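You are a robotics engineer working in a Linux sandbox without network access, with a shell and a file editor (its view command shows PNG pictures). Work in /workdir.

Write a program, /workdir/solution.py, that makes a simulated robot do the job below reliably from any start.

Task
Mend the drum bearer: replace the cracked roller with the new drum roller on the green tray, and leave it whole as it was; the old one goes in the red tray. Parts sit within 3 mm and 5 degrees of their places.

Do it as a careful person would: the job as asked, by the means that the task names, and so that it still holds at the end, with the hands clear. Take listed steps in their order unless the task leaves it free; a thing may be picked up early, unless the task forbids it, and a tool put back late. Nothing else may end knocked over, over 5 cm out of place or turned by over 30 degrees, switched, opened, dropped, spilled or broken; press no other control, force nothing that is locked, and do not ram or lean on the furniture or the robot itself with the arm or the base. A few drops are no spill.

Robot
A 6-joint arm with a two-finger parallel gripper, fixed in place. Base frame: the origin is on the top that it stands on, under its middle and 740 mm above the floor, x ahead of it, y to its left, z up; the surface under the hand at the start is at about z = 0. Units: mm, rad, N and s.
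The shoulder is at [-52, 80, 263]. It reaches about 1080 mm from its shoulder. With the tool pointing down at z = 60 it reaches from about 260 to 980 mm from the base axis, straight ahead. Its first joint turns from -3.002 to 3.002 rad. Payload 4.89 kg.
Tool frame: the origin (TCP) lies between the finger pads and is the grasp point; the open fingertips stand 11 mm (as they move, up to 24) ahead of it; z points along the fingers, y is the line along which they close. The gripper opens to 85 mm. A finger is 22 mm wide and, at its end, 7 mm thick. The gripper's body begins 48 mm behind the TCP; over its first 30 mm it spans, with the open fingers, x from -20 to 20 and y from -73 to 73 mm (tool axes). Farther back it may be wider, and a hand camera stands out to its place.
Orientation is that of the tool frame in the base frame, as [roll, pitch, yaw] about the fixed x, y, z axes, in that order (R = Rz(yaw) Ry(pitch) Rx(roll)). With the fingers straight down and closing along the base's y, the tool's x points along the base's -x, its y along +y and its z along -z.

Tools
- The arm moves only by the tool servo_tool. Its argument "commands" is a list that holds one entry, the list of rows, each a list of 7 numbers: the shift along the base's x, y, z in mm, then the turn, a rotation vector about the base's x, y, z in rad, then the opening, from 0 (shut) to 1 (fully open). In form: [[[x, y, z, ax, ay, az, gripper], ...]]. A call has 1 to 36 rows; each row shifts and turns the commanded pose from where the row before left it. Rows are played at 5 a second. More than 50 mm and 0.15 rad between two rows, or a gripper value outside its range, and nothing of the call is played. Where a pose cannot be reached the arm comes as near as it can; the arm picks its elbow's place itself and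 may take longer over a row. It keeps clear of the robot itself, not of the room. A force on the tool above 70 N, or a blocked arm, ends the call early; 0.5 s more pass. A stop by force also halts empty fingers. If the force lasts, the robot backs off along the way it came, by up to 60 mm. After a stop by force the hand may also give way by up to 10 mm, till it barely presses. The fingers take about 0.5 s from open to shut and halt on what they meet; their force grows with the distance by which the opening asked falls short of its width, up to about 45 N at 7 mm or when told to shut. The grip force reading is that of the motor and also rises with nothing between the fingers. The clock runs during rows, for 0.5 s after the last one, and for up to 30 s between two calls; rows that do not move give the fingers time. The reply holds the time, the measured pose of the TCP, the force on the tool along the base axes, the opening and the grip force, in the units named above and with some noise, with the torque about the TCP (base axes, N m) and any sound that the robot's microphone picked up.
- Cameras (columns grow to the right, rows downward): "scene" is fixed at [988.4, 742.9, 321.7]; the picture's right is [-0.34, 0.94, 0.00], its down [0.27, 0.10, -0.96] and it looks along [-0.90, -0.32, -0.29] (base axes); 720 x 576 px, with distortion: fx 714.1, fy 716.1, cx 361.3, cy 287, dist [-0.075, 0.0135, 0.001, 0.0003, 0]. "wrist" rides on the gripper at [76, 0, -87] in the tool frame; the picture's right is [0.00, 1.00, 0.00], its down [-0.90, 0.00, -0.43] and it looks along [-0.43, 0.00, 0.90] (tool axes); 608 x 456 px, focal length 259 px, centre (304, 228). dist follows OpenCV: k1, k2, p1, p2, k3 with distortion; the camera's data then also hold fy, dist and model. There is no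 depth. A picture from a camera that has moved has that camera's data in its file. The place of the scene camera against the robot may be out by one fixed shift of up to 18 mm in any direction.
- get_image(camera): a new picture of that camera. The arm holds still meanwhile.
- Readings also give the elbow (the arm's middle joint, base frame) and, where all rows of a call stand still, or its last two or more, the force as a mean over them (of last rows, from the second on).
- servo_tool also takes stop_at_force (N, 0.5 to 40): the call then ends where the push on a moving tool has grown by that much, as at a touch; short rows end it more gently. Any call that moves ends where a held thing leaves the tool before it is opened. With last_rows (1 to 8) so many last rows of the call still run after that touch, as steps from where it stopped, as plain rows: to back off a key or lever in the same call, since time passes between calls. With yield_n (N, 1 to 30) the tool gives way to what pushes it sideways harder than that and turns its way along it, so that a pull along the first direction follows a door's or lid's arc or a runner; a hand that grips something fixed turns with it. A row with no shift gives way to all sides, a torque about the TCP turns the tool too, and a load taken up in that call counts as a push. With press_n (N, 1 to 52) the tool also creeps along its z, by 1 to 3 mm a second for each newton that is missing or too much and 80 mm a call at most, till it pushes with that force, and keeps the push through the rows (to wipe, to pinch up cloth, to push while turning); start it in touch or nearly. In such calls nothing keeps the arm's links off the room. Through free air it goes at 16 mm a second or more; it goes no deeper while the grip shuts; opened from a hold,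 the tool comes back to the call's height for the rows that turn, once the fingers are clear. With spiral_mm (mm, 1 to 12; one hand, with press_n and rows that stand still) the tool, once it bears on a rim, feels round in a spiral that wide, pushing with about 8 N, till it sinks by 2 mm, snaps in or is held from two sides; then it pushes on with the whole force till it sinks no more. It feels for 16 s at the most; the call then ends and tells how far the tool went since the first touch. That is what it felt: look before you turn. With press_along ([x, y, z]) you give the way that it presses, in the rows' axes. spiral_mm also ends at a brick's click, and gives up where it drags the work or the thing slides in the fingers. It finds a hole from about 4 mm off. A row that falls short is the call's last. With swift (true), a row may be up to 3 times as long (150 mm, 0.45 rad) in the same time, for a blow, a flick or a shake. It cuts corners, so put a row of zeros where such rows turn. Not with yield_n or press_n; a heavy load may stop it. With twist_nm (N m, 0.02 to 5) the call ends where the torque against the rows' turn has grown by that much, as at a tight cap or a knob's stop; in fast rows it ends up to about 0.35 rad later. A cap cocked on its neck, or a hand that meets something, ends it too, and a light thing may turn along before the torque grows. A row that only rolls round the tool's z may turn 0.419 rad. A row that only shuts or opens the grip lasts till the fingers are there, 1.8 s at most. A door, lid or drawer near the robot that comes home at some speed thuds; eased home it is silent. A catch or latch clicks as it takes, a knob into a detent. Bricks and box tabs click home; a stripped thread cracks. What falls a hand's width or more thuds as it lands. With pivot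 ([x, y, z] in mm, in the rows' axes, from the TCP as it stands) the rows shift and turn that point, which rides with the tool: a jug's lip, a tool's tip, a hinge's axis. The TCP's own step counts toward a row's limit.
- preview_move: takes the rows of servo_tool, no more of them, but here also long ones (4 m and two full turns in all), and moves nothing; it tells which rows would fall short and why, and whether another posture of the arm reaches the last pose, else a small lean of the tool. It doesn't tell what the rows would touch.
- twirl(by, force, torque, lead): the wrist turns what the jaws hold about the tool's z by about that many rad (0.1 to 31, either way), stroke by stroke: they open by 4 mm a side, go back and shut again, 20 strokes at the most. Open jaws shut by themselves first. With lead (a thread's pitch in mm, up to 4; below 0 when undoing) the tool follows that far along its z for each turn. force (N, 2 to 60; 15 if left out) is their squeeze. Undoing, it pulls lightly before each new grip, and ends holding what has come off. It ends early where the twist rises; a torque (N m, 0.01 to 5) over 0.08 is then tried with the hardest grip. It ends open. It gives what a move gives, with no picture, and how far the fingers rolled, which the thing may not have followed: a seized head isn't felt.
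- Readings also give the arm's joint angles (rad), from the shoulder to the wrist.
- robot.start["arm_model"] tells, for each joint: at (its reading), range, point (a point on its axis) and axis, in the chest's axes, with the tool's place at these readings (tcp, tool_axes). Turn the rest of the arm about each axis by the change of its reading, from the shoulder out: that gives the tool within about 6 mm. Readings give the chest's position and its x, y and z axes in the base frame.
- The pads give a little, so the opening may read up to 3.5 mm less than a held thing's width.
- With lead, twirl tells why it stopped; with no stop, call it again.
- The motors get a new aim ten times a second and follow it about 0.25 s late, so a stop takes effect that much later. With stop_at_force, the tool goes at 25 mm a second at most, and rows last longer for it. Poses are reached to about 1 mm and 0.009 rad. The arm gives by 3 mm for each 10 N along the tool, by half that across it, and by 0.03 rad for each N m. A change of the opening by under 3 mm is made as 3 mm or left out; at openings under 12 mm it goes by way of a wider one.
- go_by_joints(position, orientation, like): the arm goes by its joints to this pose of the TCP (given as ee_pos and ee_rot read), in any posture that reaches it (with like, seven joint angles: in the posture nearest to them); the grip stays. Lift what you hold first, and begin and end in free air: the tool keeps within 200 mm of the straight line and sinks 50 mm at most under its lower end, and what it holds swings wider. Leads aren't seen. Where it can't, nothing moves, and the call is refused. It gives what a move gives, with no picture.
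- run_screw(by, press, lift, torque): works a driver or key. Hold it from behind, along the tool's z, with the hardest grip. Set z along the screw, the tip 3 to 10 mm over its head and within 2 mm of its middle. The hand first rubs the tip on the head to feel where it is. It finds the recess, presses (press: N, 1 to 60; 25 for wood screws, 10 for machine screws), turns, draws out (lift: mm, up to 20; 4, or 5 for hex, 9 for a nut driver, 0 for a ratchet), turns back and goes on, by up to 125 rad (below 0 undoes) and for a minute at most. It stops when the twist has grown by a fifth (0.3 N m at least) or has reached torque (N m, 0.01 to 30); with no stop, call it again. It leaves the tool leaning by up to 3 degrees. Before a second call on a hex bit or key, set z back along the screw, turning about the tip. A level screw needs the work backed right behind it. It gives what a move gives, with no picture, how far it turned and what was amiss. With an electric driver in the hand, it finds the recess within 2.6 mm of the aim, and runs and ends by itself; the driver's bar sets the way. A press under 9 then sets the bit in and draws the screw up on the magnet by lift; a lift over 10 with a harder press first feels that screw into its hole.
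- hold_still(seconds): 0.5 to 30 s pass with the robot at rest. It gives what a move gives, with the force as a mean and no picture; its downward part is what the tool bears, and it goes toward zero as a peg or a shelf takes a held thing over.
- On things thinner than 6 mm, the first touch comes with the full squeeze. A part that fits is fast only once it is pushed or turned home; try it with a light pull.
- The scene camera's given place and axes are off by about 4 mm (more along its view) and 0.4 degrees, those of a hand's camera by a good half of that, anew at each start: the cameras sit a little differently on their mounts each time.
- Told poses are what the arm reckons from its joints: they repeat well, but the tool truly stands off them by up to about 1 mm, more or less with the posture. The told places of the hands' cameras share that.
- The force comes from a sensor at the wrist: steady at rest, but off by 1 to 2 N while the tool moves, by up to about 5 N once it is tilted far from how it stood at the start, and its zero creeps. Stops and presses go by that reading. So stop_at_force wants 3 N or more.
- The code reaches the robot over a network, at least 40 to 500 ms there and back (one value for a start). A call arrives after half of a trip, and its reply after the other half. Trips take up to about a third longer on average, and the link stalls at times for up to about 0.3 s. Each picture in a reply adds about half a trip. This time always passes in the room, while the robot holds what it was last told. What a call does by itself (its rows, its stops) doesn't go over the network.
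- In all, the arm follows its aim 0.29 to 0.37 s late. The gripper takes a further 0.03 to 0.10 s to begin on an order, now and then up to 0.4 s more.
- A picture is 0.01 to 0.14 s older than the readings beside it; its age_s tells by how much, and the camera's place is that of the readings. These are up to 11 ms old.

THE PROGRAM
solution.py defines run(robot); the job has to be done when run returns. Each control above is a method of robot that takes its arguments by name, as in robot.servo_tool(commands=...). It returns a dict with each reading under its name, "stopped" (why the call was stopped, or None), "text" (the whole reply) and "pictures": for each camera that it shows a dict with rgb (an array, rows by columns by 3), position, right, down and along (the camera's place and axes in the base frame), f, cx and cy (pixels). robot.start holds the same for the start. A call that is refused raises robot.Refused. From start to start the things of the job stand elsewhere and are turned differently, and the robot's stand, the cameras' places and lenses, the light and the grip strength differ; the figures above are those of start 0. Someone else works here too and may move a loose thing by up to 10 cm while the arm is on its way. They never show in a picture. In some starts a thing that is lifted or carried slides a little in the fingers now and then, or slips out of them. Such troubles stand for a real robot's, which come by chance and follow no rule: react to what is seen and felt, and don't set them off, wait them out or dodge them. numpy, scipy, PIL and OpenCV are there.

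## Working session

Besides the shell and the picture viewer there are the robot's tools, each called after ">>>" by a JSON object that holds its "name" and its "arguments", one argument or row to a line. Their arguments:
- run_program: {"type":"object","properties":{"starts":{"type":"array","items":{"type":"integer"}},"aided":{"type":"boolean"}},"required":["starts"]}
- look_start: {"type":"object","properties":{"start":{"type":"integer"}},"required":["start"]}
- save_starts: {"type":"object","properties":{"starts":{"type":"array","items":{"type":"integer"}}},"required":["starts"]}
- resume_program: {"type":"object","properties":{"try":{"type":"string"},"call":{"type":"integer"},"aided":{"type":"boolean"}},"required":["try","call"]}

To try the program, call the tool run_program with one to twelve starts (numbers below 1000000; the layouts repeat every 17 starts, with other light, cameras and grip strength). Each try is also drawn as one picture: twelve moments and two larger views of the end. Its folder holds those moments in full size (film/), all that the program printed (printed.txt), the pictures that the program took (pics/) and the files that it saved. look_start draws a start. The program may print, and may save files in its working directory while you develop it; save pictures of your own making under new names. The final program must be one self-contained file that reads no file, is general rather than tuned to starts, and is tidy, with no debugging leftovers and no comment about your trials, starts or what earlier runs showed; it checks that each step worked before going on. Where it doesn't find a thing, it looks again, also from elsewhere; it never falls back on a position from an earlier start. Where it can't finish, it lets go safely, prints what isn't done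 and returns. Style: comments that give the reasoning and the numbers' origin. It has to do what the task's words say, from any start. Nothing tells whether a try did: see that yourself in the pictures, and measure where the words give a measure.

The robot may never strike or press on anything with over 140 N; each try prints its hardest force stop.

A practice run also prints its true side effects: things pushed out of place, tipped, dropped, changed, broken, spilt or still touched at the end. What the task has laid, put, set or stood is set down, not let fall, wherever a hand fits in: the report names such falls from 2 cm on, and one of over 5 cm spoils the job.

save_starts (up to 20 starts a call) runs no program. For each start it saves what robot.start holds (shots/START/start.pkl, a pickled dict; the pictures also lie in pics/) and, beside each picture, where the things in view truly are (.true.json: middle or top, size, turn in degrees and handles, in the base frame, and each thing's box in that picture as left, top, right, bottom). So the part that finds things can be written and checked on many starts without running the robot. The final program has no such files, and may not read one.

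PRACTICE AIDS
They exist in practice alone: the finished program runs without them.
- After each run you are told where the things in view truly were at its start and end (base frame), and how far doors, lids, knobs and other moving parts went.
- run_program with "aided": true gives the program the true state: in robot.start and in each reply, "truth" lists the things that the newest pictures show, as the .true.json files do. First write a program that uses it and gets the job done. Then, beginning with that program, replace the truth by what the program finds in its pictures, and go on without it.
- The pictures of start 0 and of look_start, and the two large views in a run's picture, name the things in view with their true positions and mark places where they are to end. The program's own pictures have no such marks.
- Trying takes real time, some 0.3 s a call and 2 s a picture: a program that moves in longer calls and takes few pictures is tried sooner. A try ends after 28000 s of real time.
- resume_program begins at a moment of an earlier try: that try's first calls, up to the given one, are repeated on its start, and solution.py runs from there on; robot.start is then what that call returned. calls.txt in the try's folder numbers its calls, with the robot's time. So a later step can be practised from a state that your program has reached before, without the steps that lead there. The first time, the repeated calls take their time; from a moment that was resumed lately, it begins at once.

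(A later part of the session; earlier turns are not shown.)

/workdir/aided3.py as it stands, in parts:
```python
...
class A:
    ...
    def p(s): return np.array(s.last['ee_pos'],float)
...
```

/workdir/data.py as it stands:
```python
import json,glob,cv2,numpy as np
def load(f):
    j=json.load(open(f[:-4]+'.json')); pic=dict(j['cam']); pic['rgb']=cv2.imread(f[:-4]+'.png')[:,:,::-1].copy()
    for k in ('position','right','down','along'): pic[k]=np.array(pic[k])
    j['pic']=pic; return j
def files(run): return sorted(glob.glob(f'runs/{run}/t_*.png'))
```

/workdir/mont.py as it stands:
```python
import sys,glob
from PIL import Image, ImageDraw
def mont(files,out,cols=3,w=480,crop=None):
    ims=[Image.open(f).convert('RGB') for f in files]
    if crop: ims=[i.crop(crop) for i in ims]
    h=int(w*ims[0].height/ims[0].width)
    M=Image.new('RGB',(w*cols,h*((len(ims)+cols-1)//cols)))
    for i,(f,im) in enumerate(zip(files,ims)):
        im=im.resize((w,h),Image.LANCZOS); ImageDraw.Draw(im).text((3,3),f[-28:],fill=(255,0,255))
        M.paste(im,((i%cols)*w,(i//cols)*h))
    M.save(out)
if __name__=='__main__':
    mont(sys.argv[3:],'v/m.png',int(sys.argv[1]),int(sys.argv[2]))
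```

View /workdir/v/m1.png

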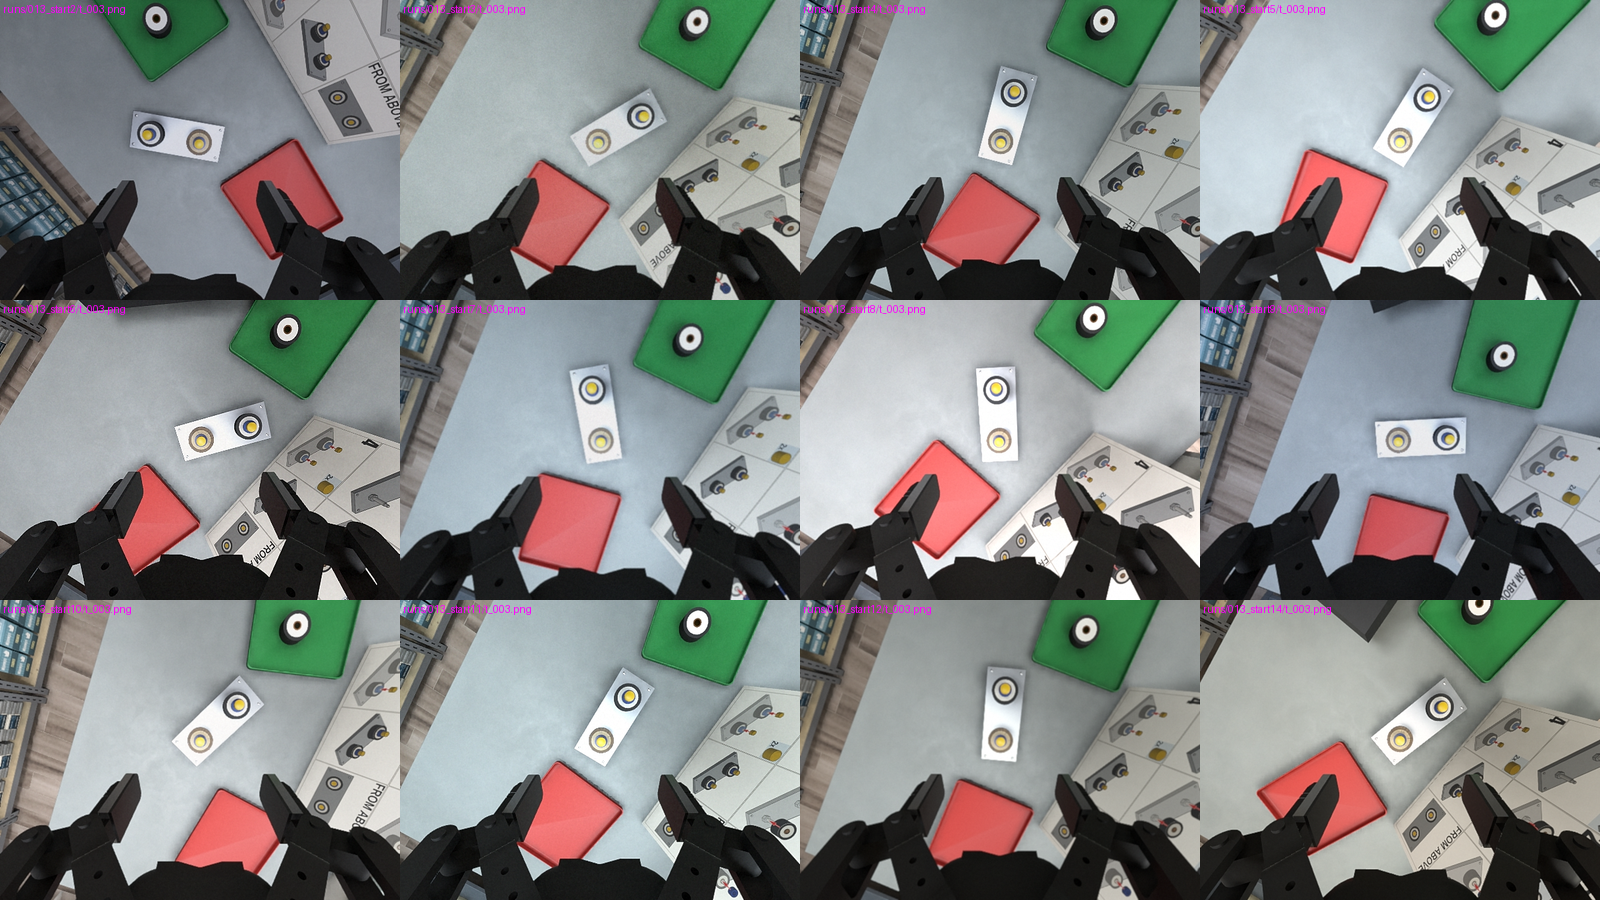

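View /workdir/v/m2.png

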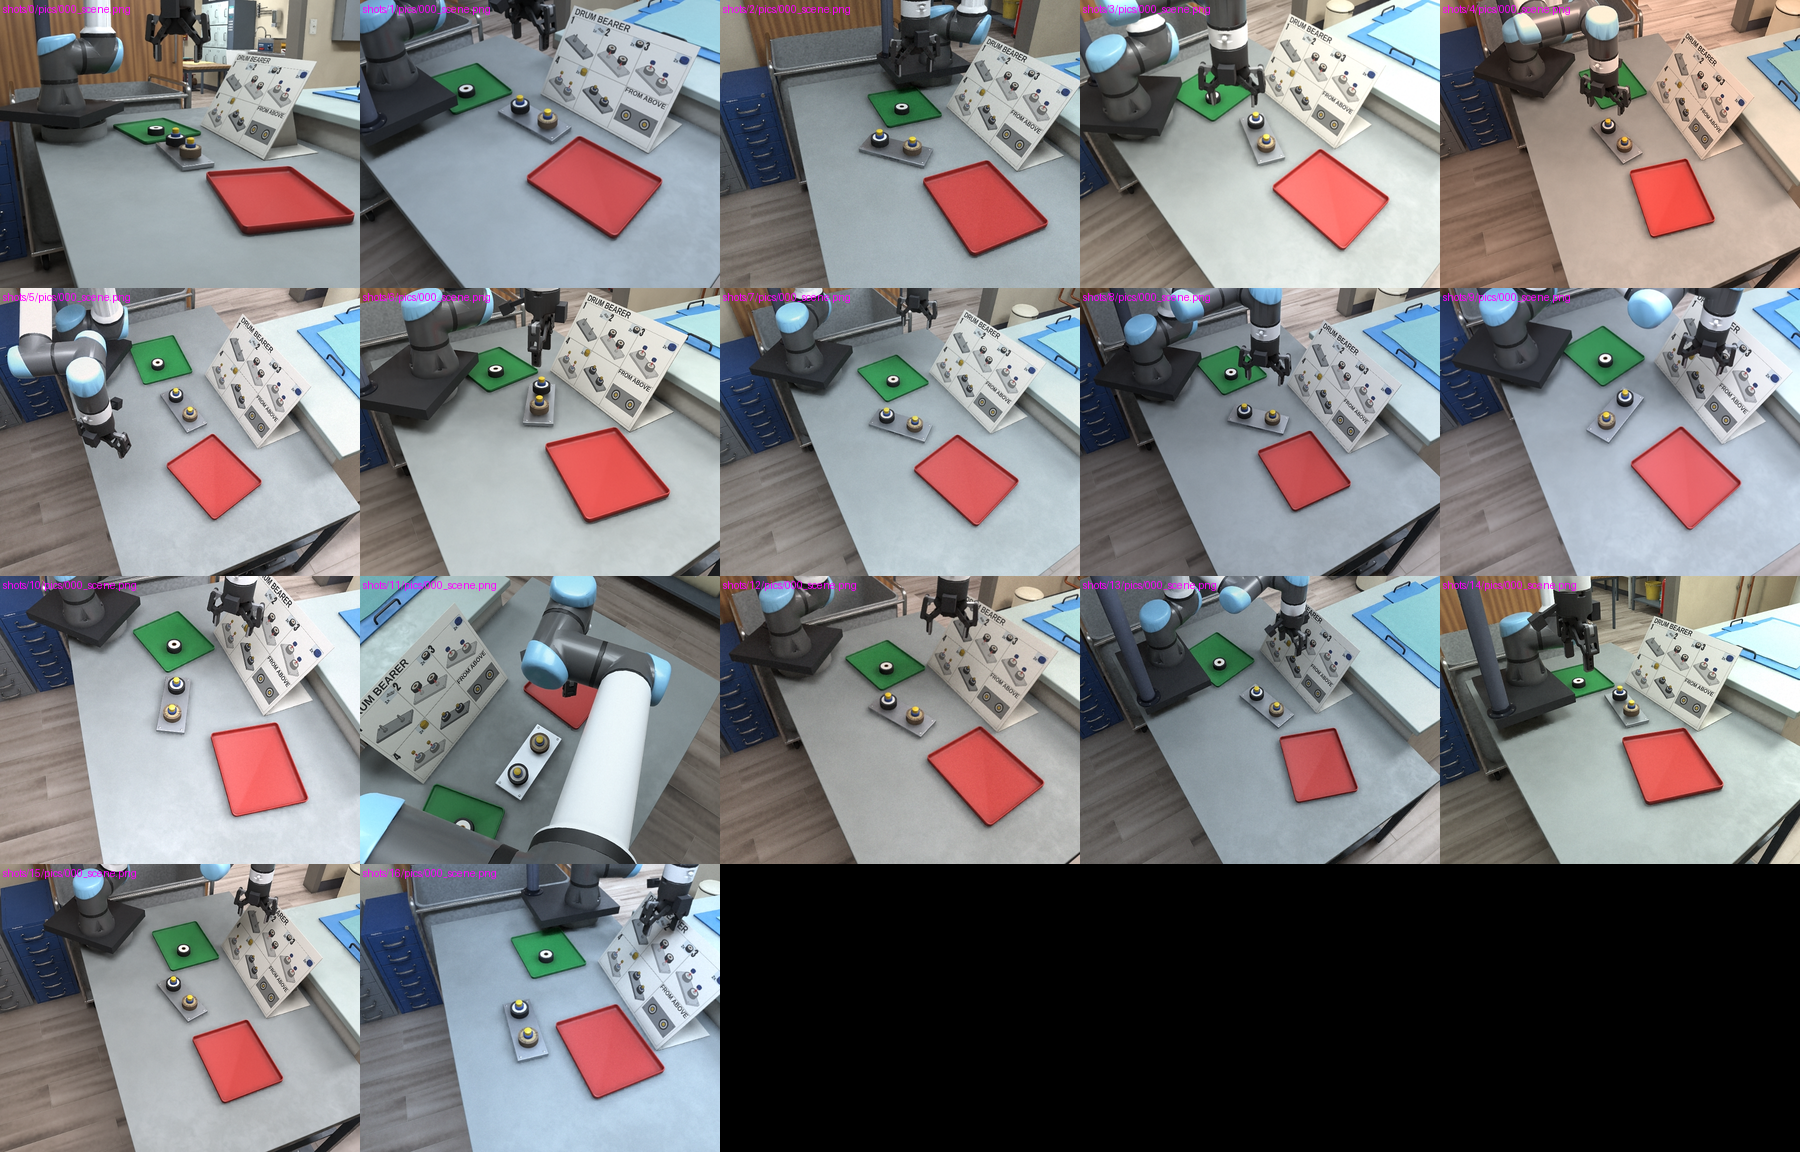

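View /workdir/v/m3.png

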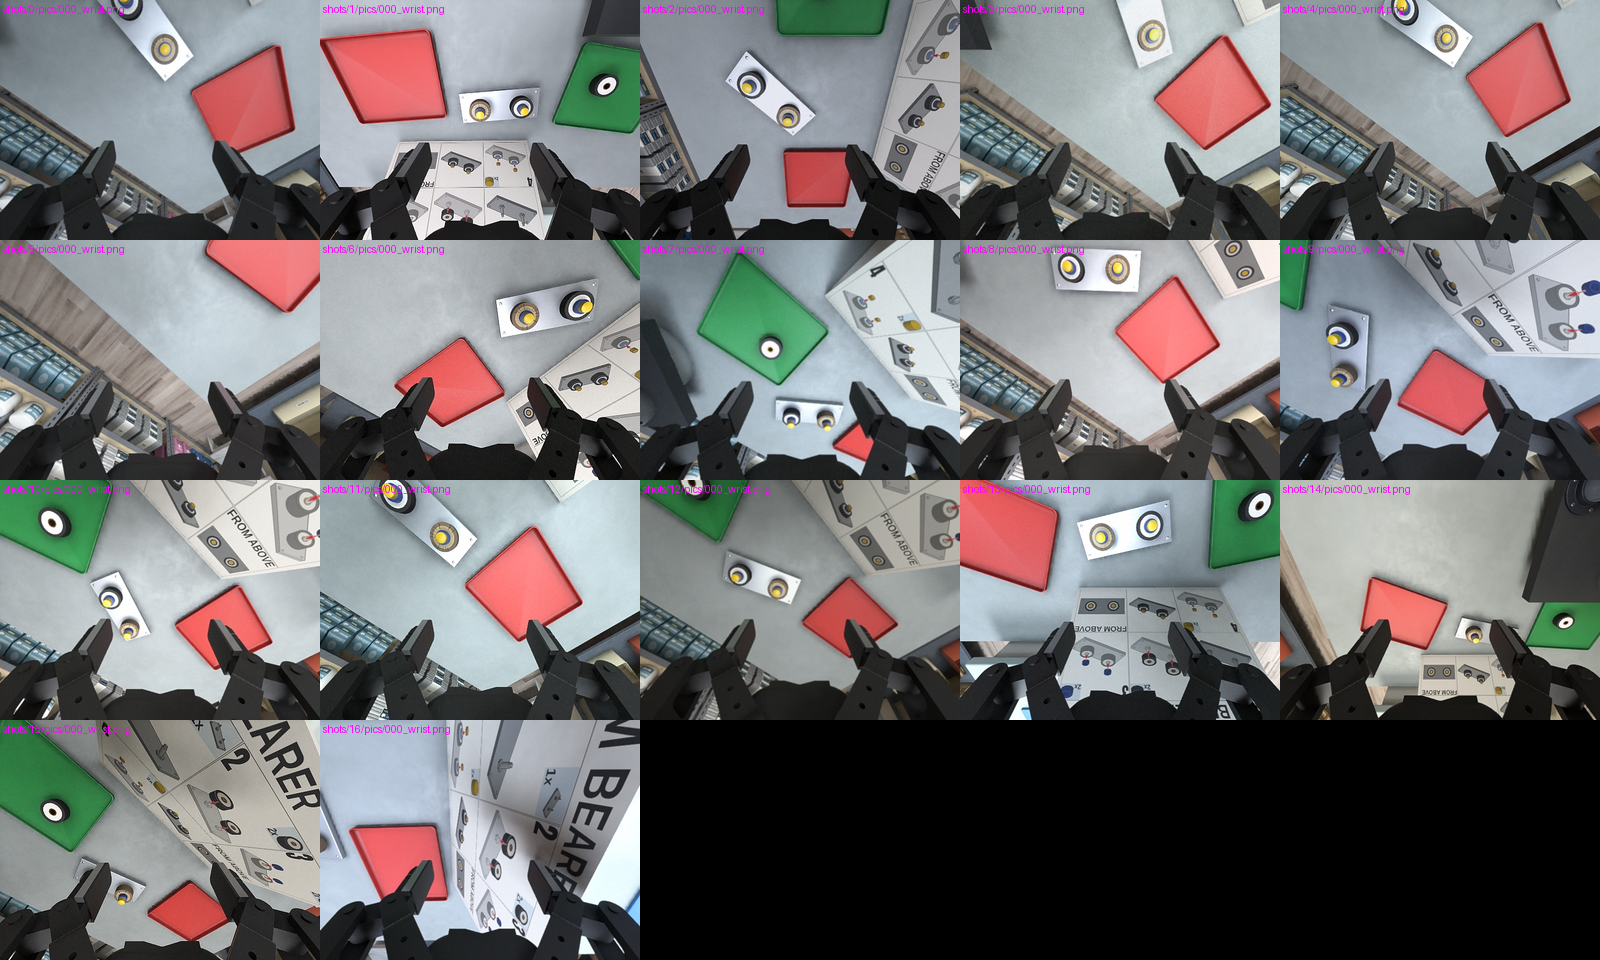

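```bash
cd /workdir; python - <<'E'
import data, json
j=data.load('runs/013_start3/t_018.png'); print({k:v for k,v in j['pic'].items() if k!='rgb'}); print(j['pos'],j['rot']); 
for t in j['truth']: print(t)
import pickle
s=pickle.load(open('shots/3/start.pkl','rb')); print(s.keys()); print({k:v for k,v in s['pictures']['scene'].items() if k!='rgb'})
print(json.load(open('shots/3/pics/000_scene.true.json')).keys())
E
cat > col.py <<'E'
import data, numpy as np, cv2
def proj(p,X):
    d=np.atleast_2d(X)-p['position']; c=d@np.array([p['right'],p['down'],p['along']]).T
    return c[:,:2]/c[:,2:]*p['f']+[p['cx'],p['cy']]
def white(rgb):
    x=rgb[::4,::4].reshape(-1,3).astype(float); m=x.mean(1)
    k=(m>60)&(m<245)&(np.ptp(x,axis=1)<0.3*m)
    return np.median(x[k],0)
def T(j,n): return [np.array(t['centre']) for t in j['truth'] if t['name']==n]
for s in (2,3,4,5,6,7,8,9,10,11,12,14):
    for n in (3,18):
        j=data.load(f'runs/013_start{s}/t_{n:03d}.png'); p=j['pic']; w=white(p['rgb'])
        im=p['rgb']/w
        c=T(j,'cracked roller')[0]; b=T(j,'drum bearer')[0]; o=2*b-c
        def ring(c,r,z):
            a=np.linspace(0,6.28,40); X=np.c_[c[0]+r*np.cos(a),c[1]+r*np.sin(a),a*0+z]
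            u=np.round(proj(p,X)).astype(int); u=u[(u[:,0]>=0)&(u[:,0]<608)&(u[:,1]>=0)&(u[:,1]<456)]
            v=np.median(im[u[:,1],u[:,0]],0); return '%3d,%3d,%3d'%tuple(v*100)
        print('%2d'%s,w.astype(int),'cap',ring(c,4,69),'tan',ring(c,19,45),'brown',ring(c,25.5,45),'white',ring(o,19,45),'black',ring(o,25.5,45),'blue',ring(c,12,55))
E
python col.py
```

```text
{'position': array([112.5, 386.9, 193.1]), 'right': array([-0.9902,  0.1395,  0.0034]), 'down': array([0.1273, 0.893 , 0.4317]), 'along': array([ 0.0572,  0.4279, -0.902 ]), 'f': 259.2, 'cx': 304.0, 'cy': 228.0, 'age_s': 0.053}
[123.2, 462.0, 104.9] [3.138, 0.0, -1.711]
{'name': 'drum bearer', 'centre': [73.0, 440.0, 32.0], 'size': [220.0, 90.0, 64.0], 'yaw': 23.0, 'tilt': 0, 'foot_top_z': [0.0, 64.0]}
{'name': 'drum roller', 'centre': [23.0, 418.0, 34.0], 'size': [58.0, 58.0, 22.0], 'yaw': 23.0, 'tilt': 0, 'foot_top_z': [23.0, 45.0]}
{'name': 'thrust collar', 'centre': [23.0, 418.0, 50.0], 'size': [28.0, 28.0, 10.0], 'yaw': 23.0, 'tilt': 0, 'foot_top_z': [45.0, 55.0]}
{'name': 'drum roller', 'centre': [-116.0, 241.0, 15.0], 'size': [58.0, 58.0, 22.0], 'yaw': 55.0, 'tilt': 0, 'foot_top_z': [4.0, 26.0]}
{'name': 'thrust collar', 'centre': [124.0, 461.0, 50.0], 'size': [28.0, 28.0, 10.0], 'yaw': 23.0, 'tilt': 0, 'foot_top_z': [45.0, 55.0]}
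{'name': 'axle cap', 'centre': [23.0, 418.0, 62.0], 'size': [20.0, 20.0, 14.0], 'yaw': 23.0, 'tilt': 0, 'foot_top_z': [55.0, 69.0]}
{'name': 'axle cap', 'centre': [124.0, 461.0, 62.0], 'size': [20.0, 20.0, 14.0], 'yaw': 23.0, 'tilt': 0, 'foot_top_z': [55.0, 69.0]}
{'name': 'cracked roller', 'centre': [124.0, 461.0, 34.0], 'size': [58.0, 58.0, 22.0], 'yaw': 23.0, 'tilt': 0, 'foot_top_z': [23.0, 45.0]}
{'name': 'bearer scrap', 'top': [283.0, 656.0, 4.0], 'size': [254.0, 214.0], 'yaw': 47.0}
{'name': 'red tray', 'centre': [283.0, 656.0, 10.0], 'size': [260.0, 220.0, 20.0], 'yaw': 47.0, 'tilt': 0, 'foot_top_z': [0.0, 20.0]}
{'name': 'bearer leaflet', 'centre': [-119.0, 615.0, 133.0], 'size': [420.0, 193.0, 265.0], 'yaw': 42.0, 'tilt': 0, 'foot_top_z': [0.0, 265.0]}
{'name': 'green tray', 'centre': [-155.0, 219.0, 7.0], 'size': [260.0, 220.0, 14.0], 'yaw': 55.0, 'tilt': 0, 'foot_top_z': [0.0, 14.0]}
dict_keys(['stopped', 'text', 'time_s', 'ee_pos', 'ee_rot', 'wrist_force', 'wrist_torque', 'grip_width', 'gripper_force', 'joint angles', 'elbow', 'chest position', 'chest axes', 'pictures', 'arm_model'])
{'position': array([785.2, 510.7, 741.3]), 'right': array([-0.0907,  0.9959,  0.    ]), 'down': array([ 0.7338,  0.0668, -0.6761]), 'along': array([-0.6733, -0.0613, -0.7368]), 'f': 608.9, 'cx': 361.3, 'cy': 287.0, 'fy': 610.6, 'dist': array([-0.075 ,  0.0135,  0.001 ,  0.0003,  0.    ]), 'model': 'radial', 'age_s': 0.049}
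dict_keys(['time_s', 'things'])
 2 [127 132 140] cap 158,136, 61 tan 130,118,104 brown  87, 76, 70 white 137,117, 86 black  45, 45, 46 blue 113,105, 85
 2 [137 143 152] cap 105, 87, 35 tan  85, 74, 58 brown  64, 56, 41 white  95, 75, 58 black  36, 34, 35 blue  51, 56, 44
 3 [165 174 172] cap 129,122, 76 tan 119,111,100 brown  91, 82, 76 white 116,112,114 black  73, 73, 75 blue 109,102, 84
 3 [182 194 194] cap 103, 86, 40 tan  85, 74, 61 brown  68, 59, 47 white 117,111,102 black  38, 38, 38 blue  62, 59, 46
 4 [149 158 160] cap 159,137, 64 tan 136,124,109 brown  86, 78, 70 white 132,129,128 black  33, 34, 35 blue  93, 91, 86
 4 [173 186 190] cap  95, 77, 26 tan  89, 78, 59 brown  63, 54, 46 white 117,112,111 black  33, 32, 33 blue  44, 48, 43
 5 [188 197 200] cap 135,129, 76 tan 132,120,104 brown  86, 76, 70 white 131,127,126 black  32, 33, 35 blue  87, 85, 89
 5 [185 195 200] cap 112, 93, 43 tan 100, 88, 70 brown  72, 62, 54 white 122,106,103 black  34, 33, 34 blue  49, 53, 62
 6 [163 168 169] cap 152,137, 72 tan 120,108, 96 brown 115,102, 89 white  45, 46, 44 black 126,122,122 blue 136,124,103
 6 [162 168 171] cap 119, 97, 33 tan  92, 80, 59 brown  74, 62, 54 white  93, 90, 59 black  89, 88, 70 blue  54, 54, 40
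 7 [162 176 185] cap 147,133, 75 tan 128,116,103 brown  99, 88, 78 white 121,117,114 black  83, 77, 76 blue 124,115, 96
 7 [176 193 204] cap 108, 88, 36 tan  96, 84, 61 brown  75, 64, 55 white 142,131,124 black  42, 41, 44 blue  51, 54, 55
 8 [195 198 200] cap 130,128, 72 tan 130,119,101 brown  96, 83, 75 white 130,128,127 black  55, 55, 57 blue 117,108, 87
 8 [168 170 172] cap 123,102, 50 tan  98, 85, 65 brown  81, 72, 63 white 133,131,130 black  38, 38, 39 blue  95, 82, 52
 9 [140 151 165] cap 164,146, 78 tan 127,116,100 brown 107, 98, 88 white 131,128,126 black 135,131,125 blue 140,126, 94
 9 [150 163 178] cap 120, 98, 36 tan  85, 73, 57 brown  80, 68, 60 white 131,120, 91 black 100,100, 88 blue  87, 72, 31
10 [172 175 175] cap 146,141, 87 tan 133,124,109 brown 102, 92, 83 white 118,116,115 black  48, 48, 49 blue 111,108,102
10 [188 195 197] cap 115, 93, 31 tan 100, 87, 59 brown  71, 61, 54 white 121,112,102 black  40, 39, 37 blue  50, 56, 43
11 [175 189 191] cap 145,134, 68 tan 130,119,104 brown  84, 73, 67 white 134,129,128 black  35, 34, 36 blue  88, 86, 87
11 [188 204 209] cap 101, 83, 33 tan  93, 83, 61 brown  64, 55, 49 white 124,113,110 black  32, 32, 33 blue  43, 48, 53
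12 [148 152 149] cap 166,145, 67 tan 136,124,108 brown  88, 78, 72 white 139,136,134 black  37, 37, 38 blue 103, 93, 97
12 [143 148 146] cap 115, 94, 27 tan 101, 89, 63 brown  72, 62, 54 white 125,121,119 black  35, 35, 35 blue  58, 59, 54
14 [171 171 163] cap 149,143, 85 tan 118,107, 95 brown 106, 97, 94 white 104, 98, 49 black 111,110,110 blue 137,126, 96
14 [160 162 156] cap 128,104, 40 tan 101, 90, 58 brown  73, 62, 50 white  78, 76, 41 black  76, 74, 36 blue  54, 57, 51
```

```bash
cd /workdir; python - <<'E'
from mont import mont
import data
f=data.files('013_start3'); 
mont([x for x in f if x[-7:-4] in ('072','076','082','084','091','096','099','103','108','111','114','120','137','140','165','174')],'v/m.png',4,400)
f=data.files('013_start14'); mont(f[-6:],'v/m1.png',3,520)
E
```

```text
(no output)
```

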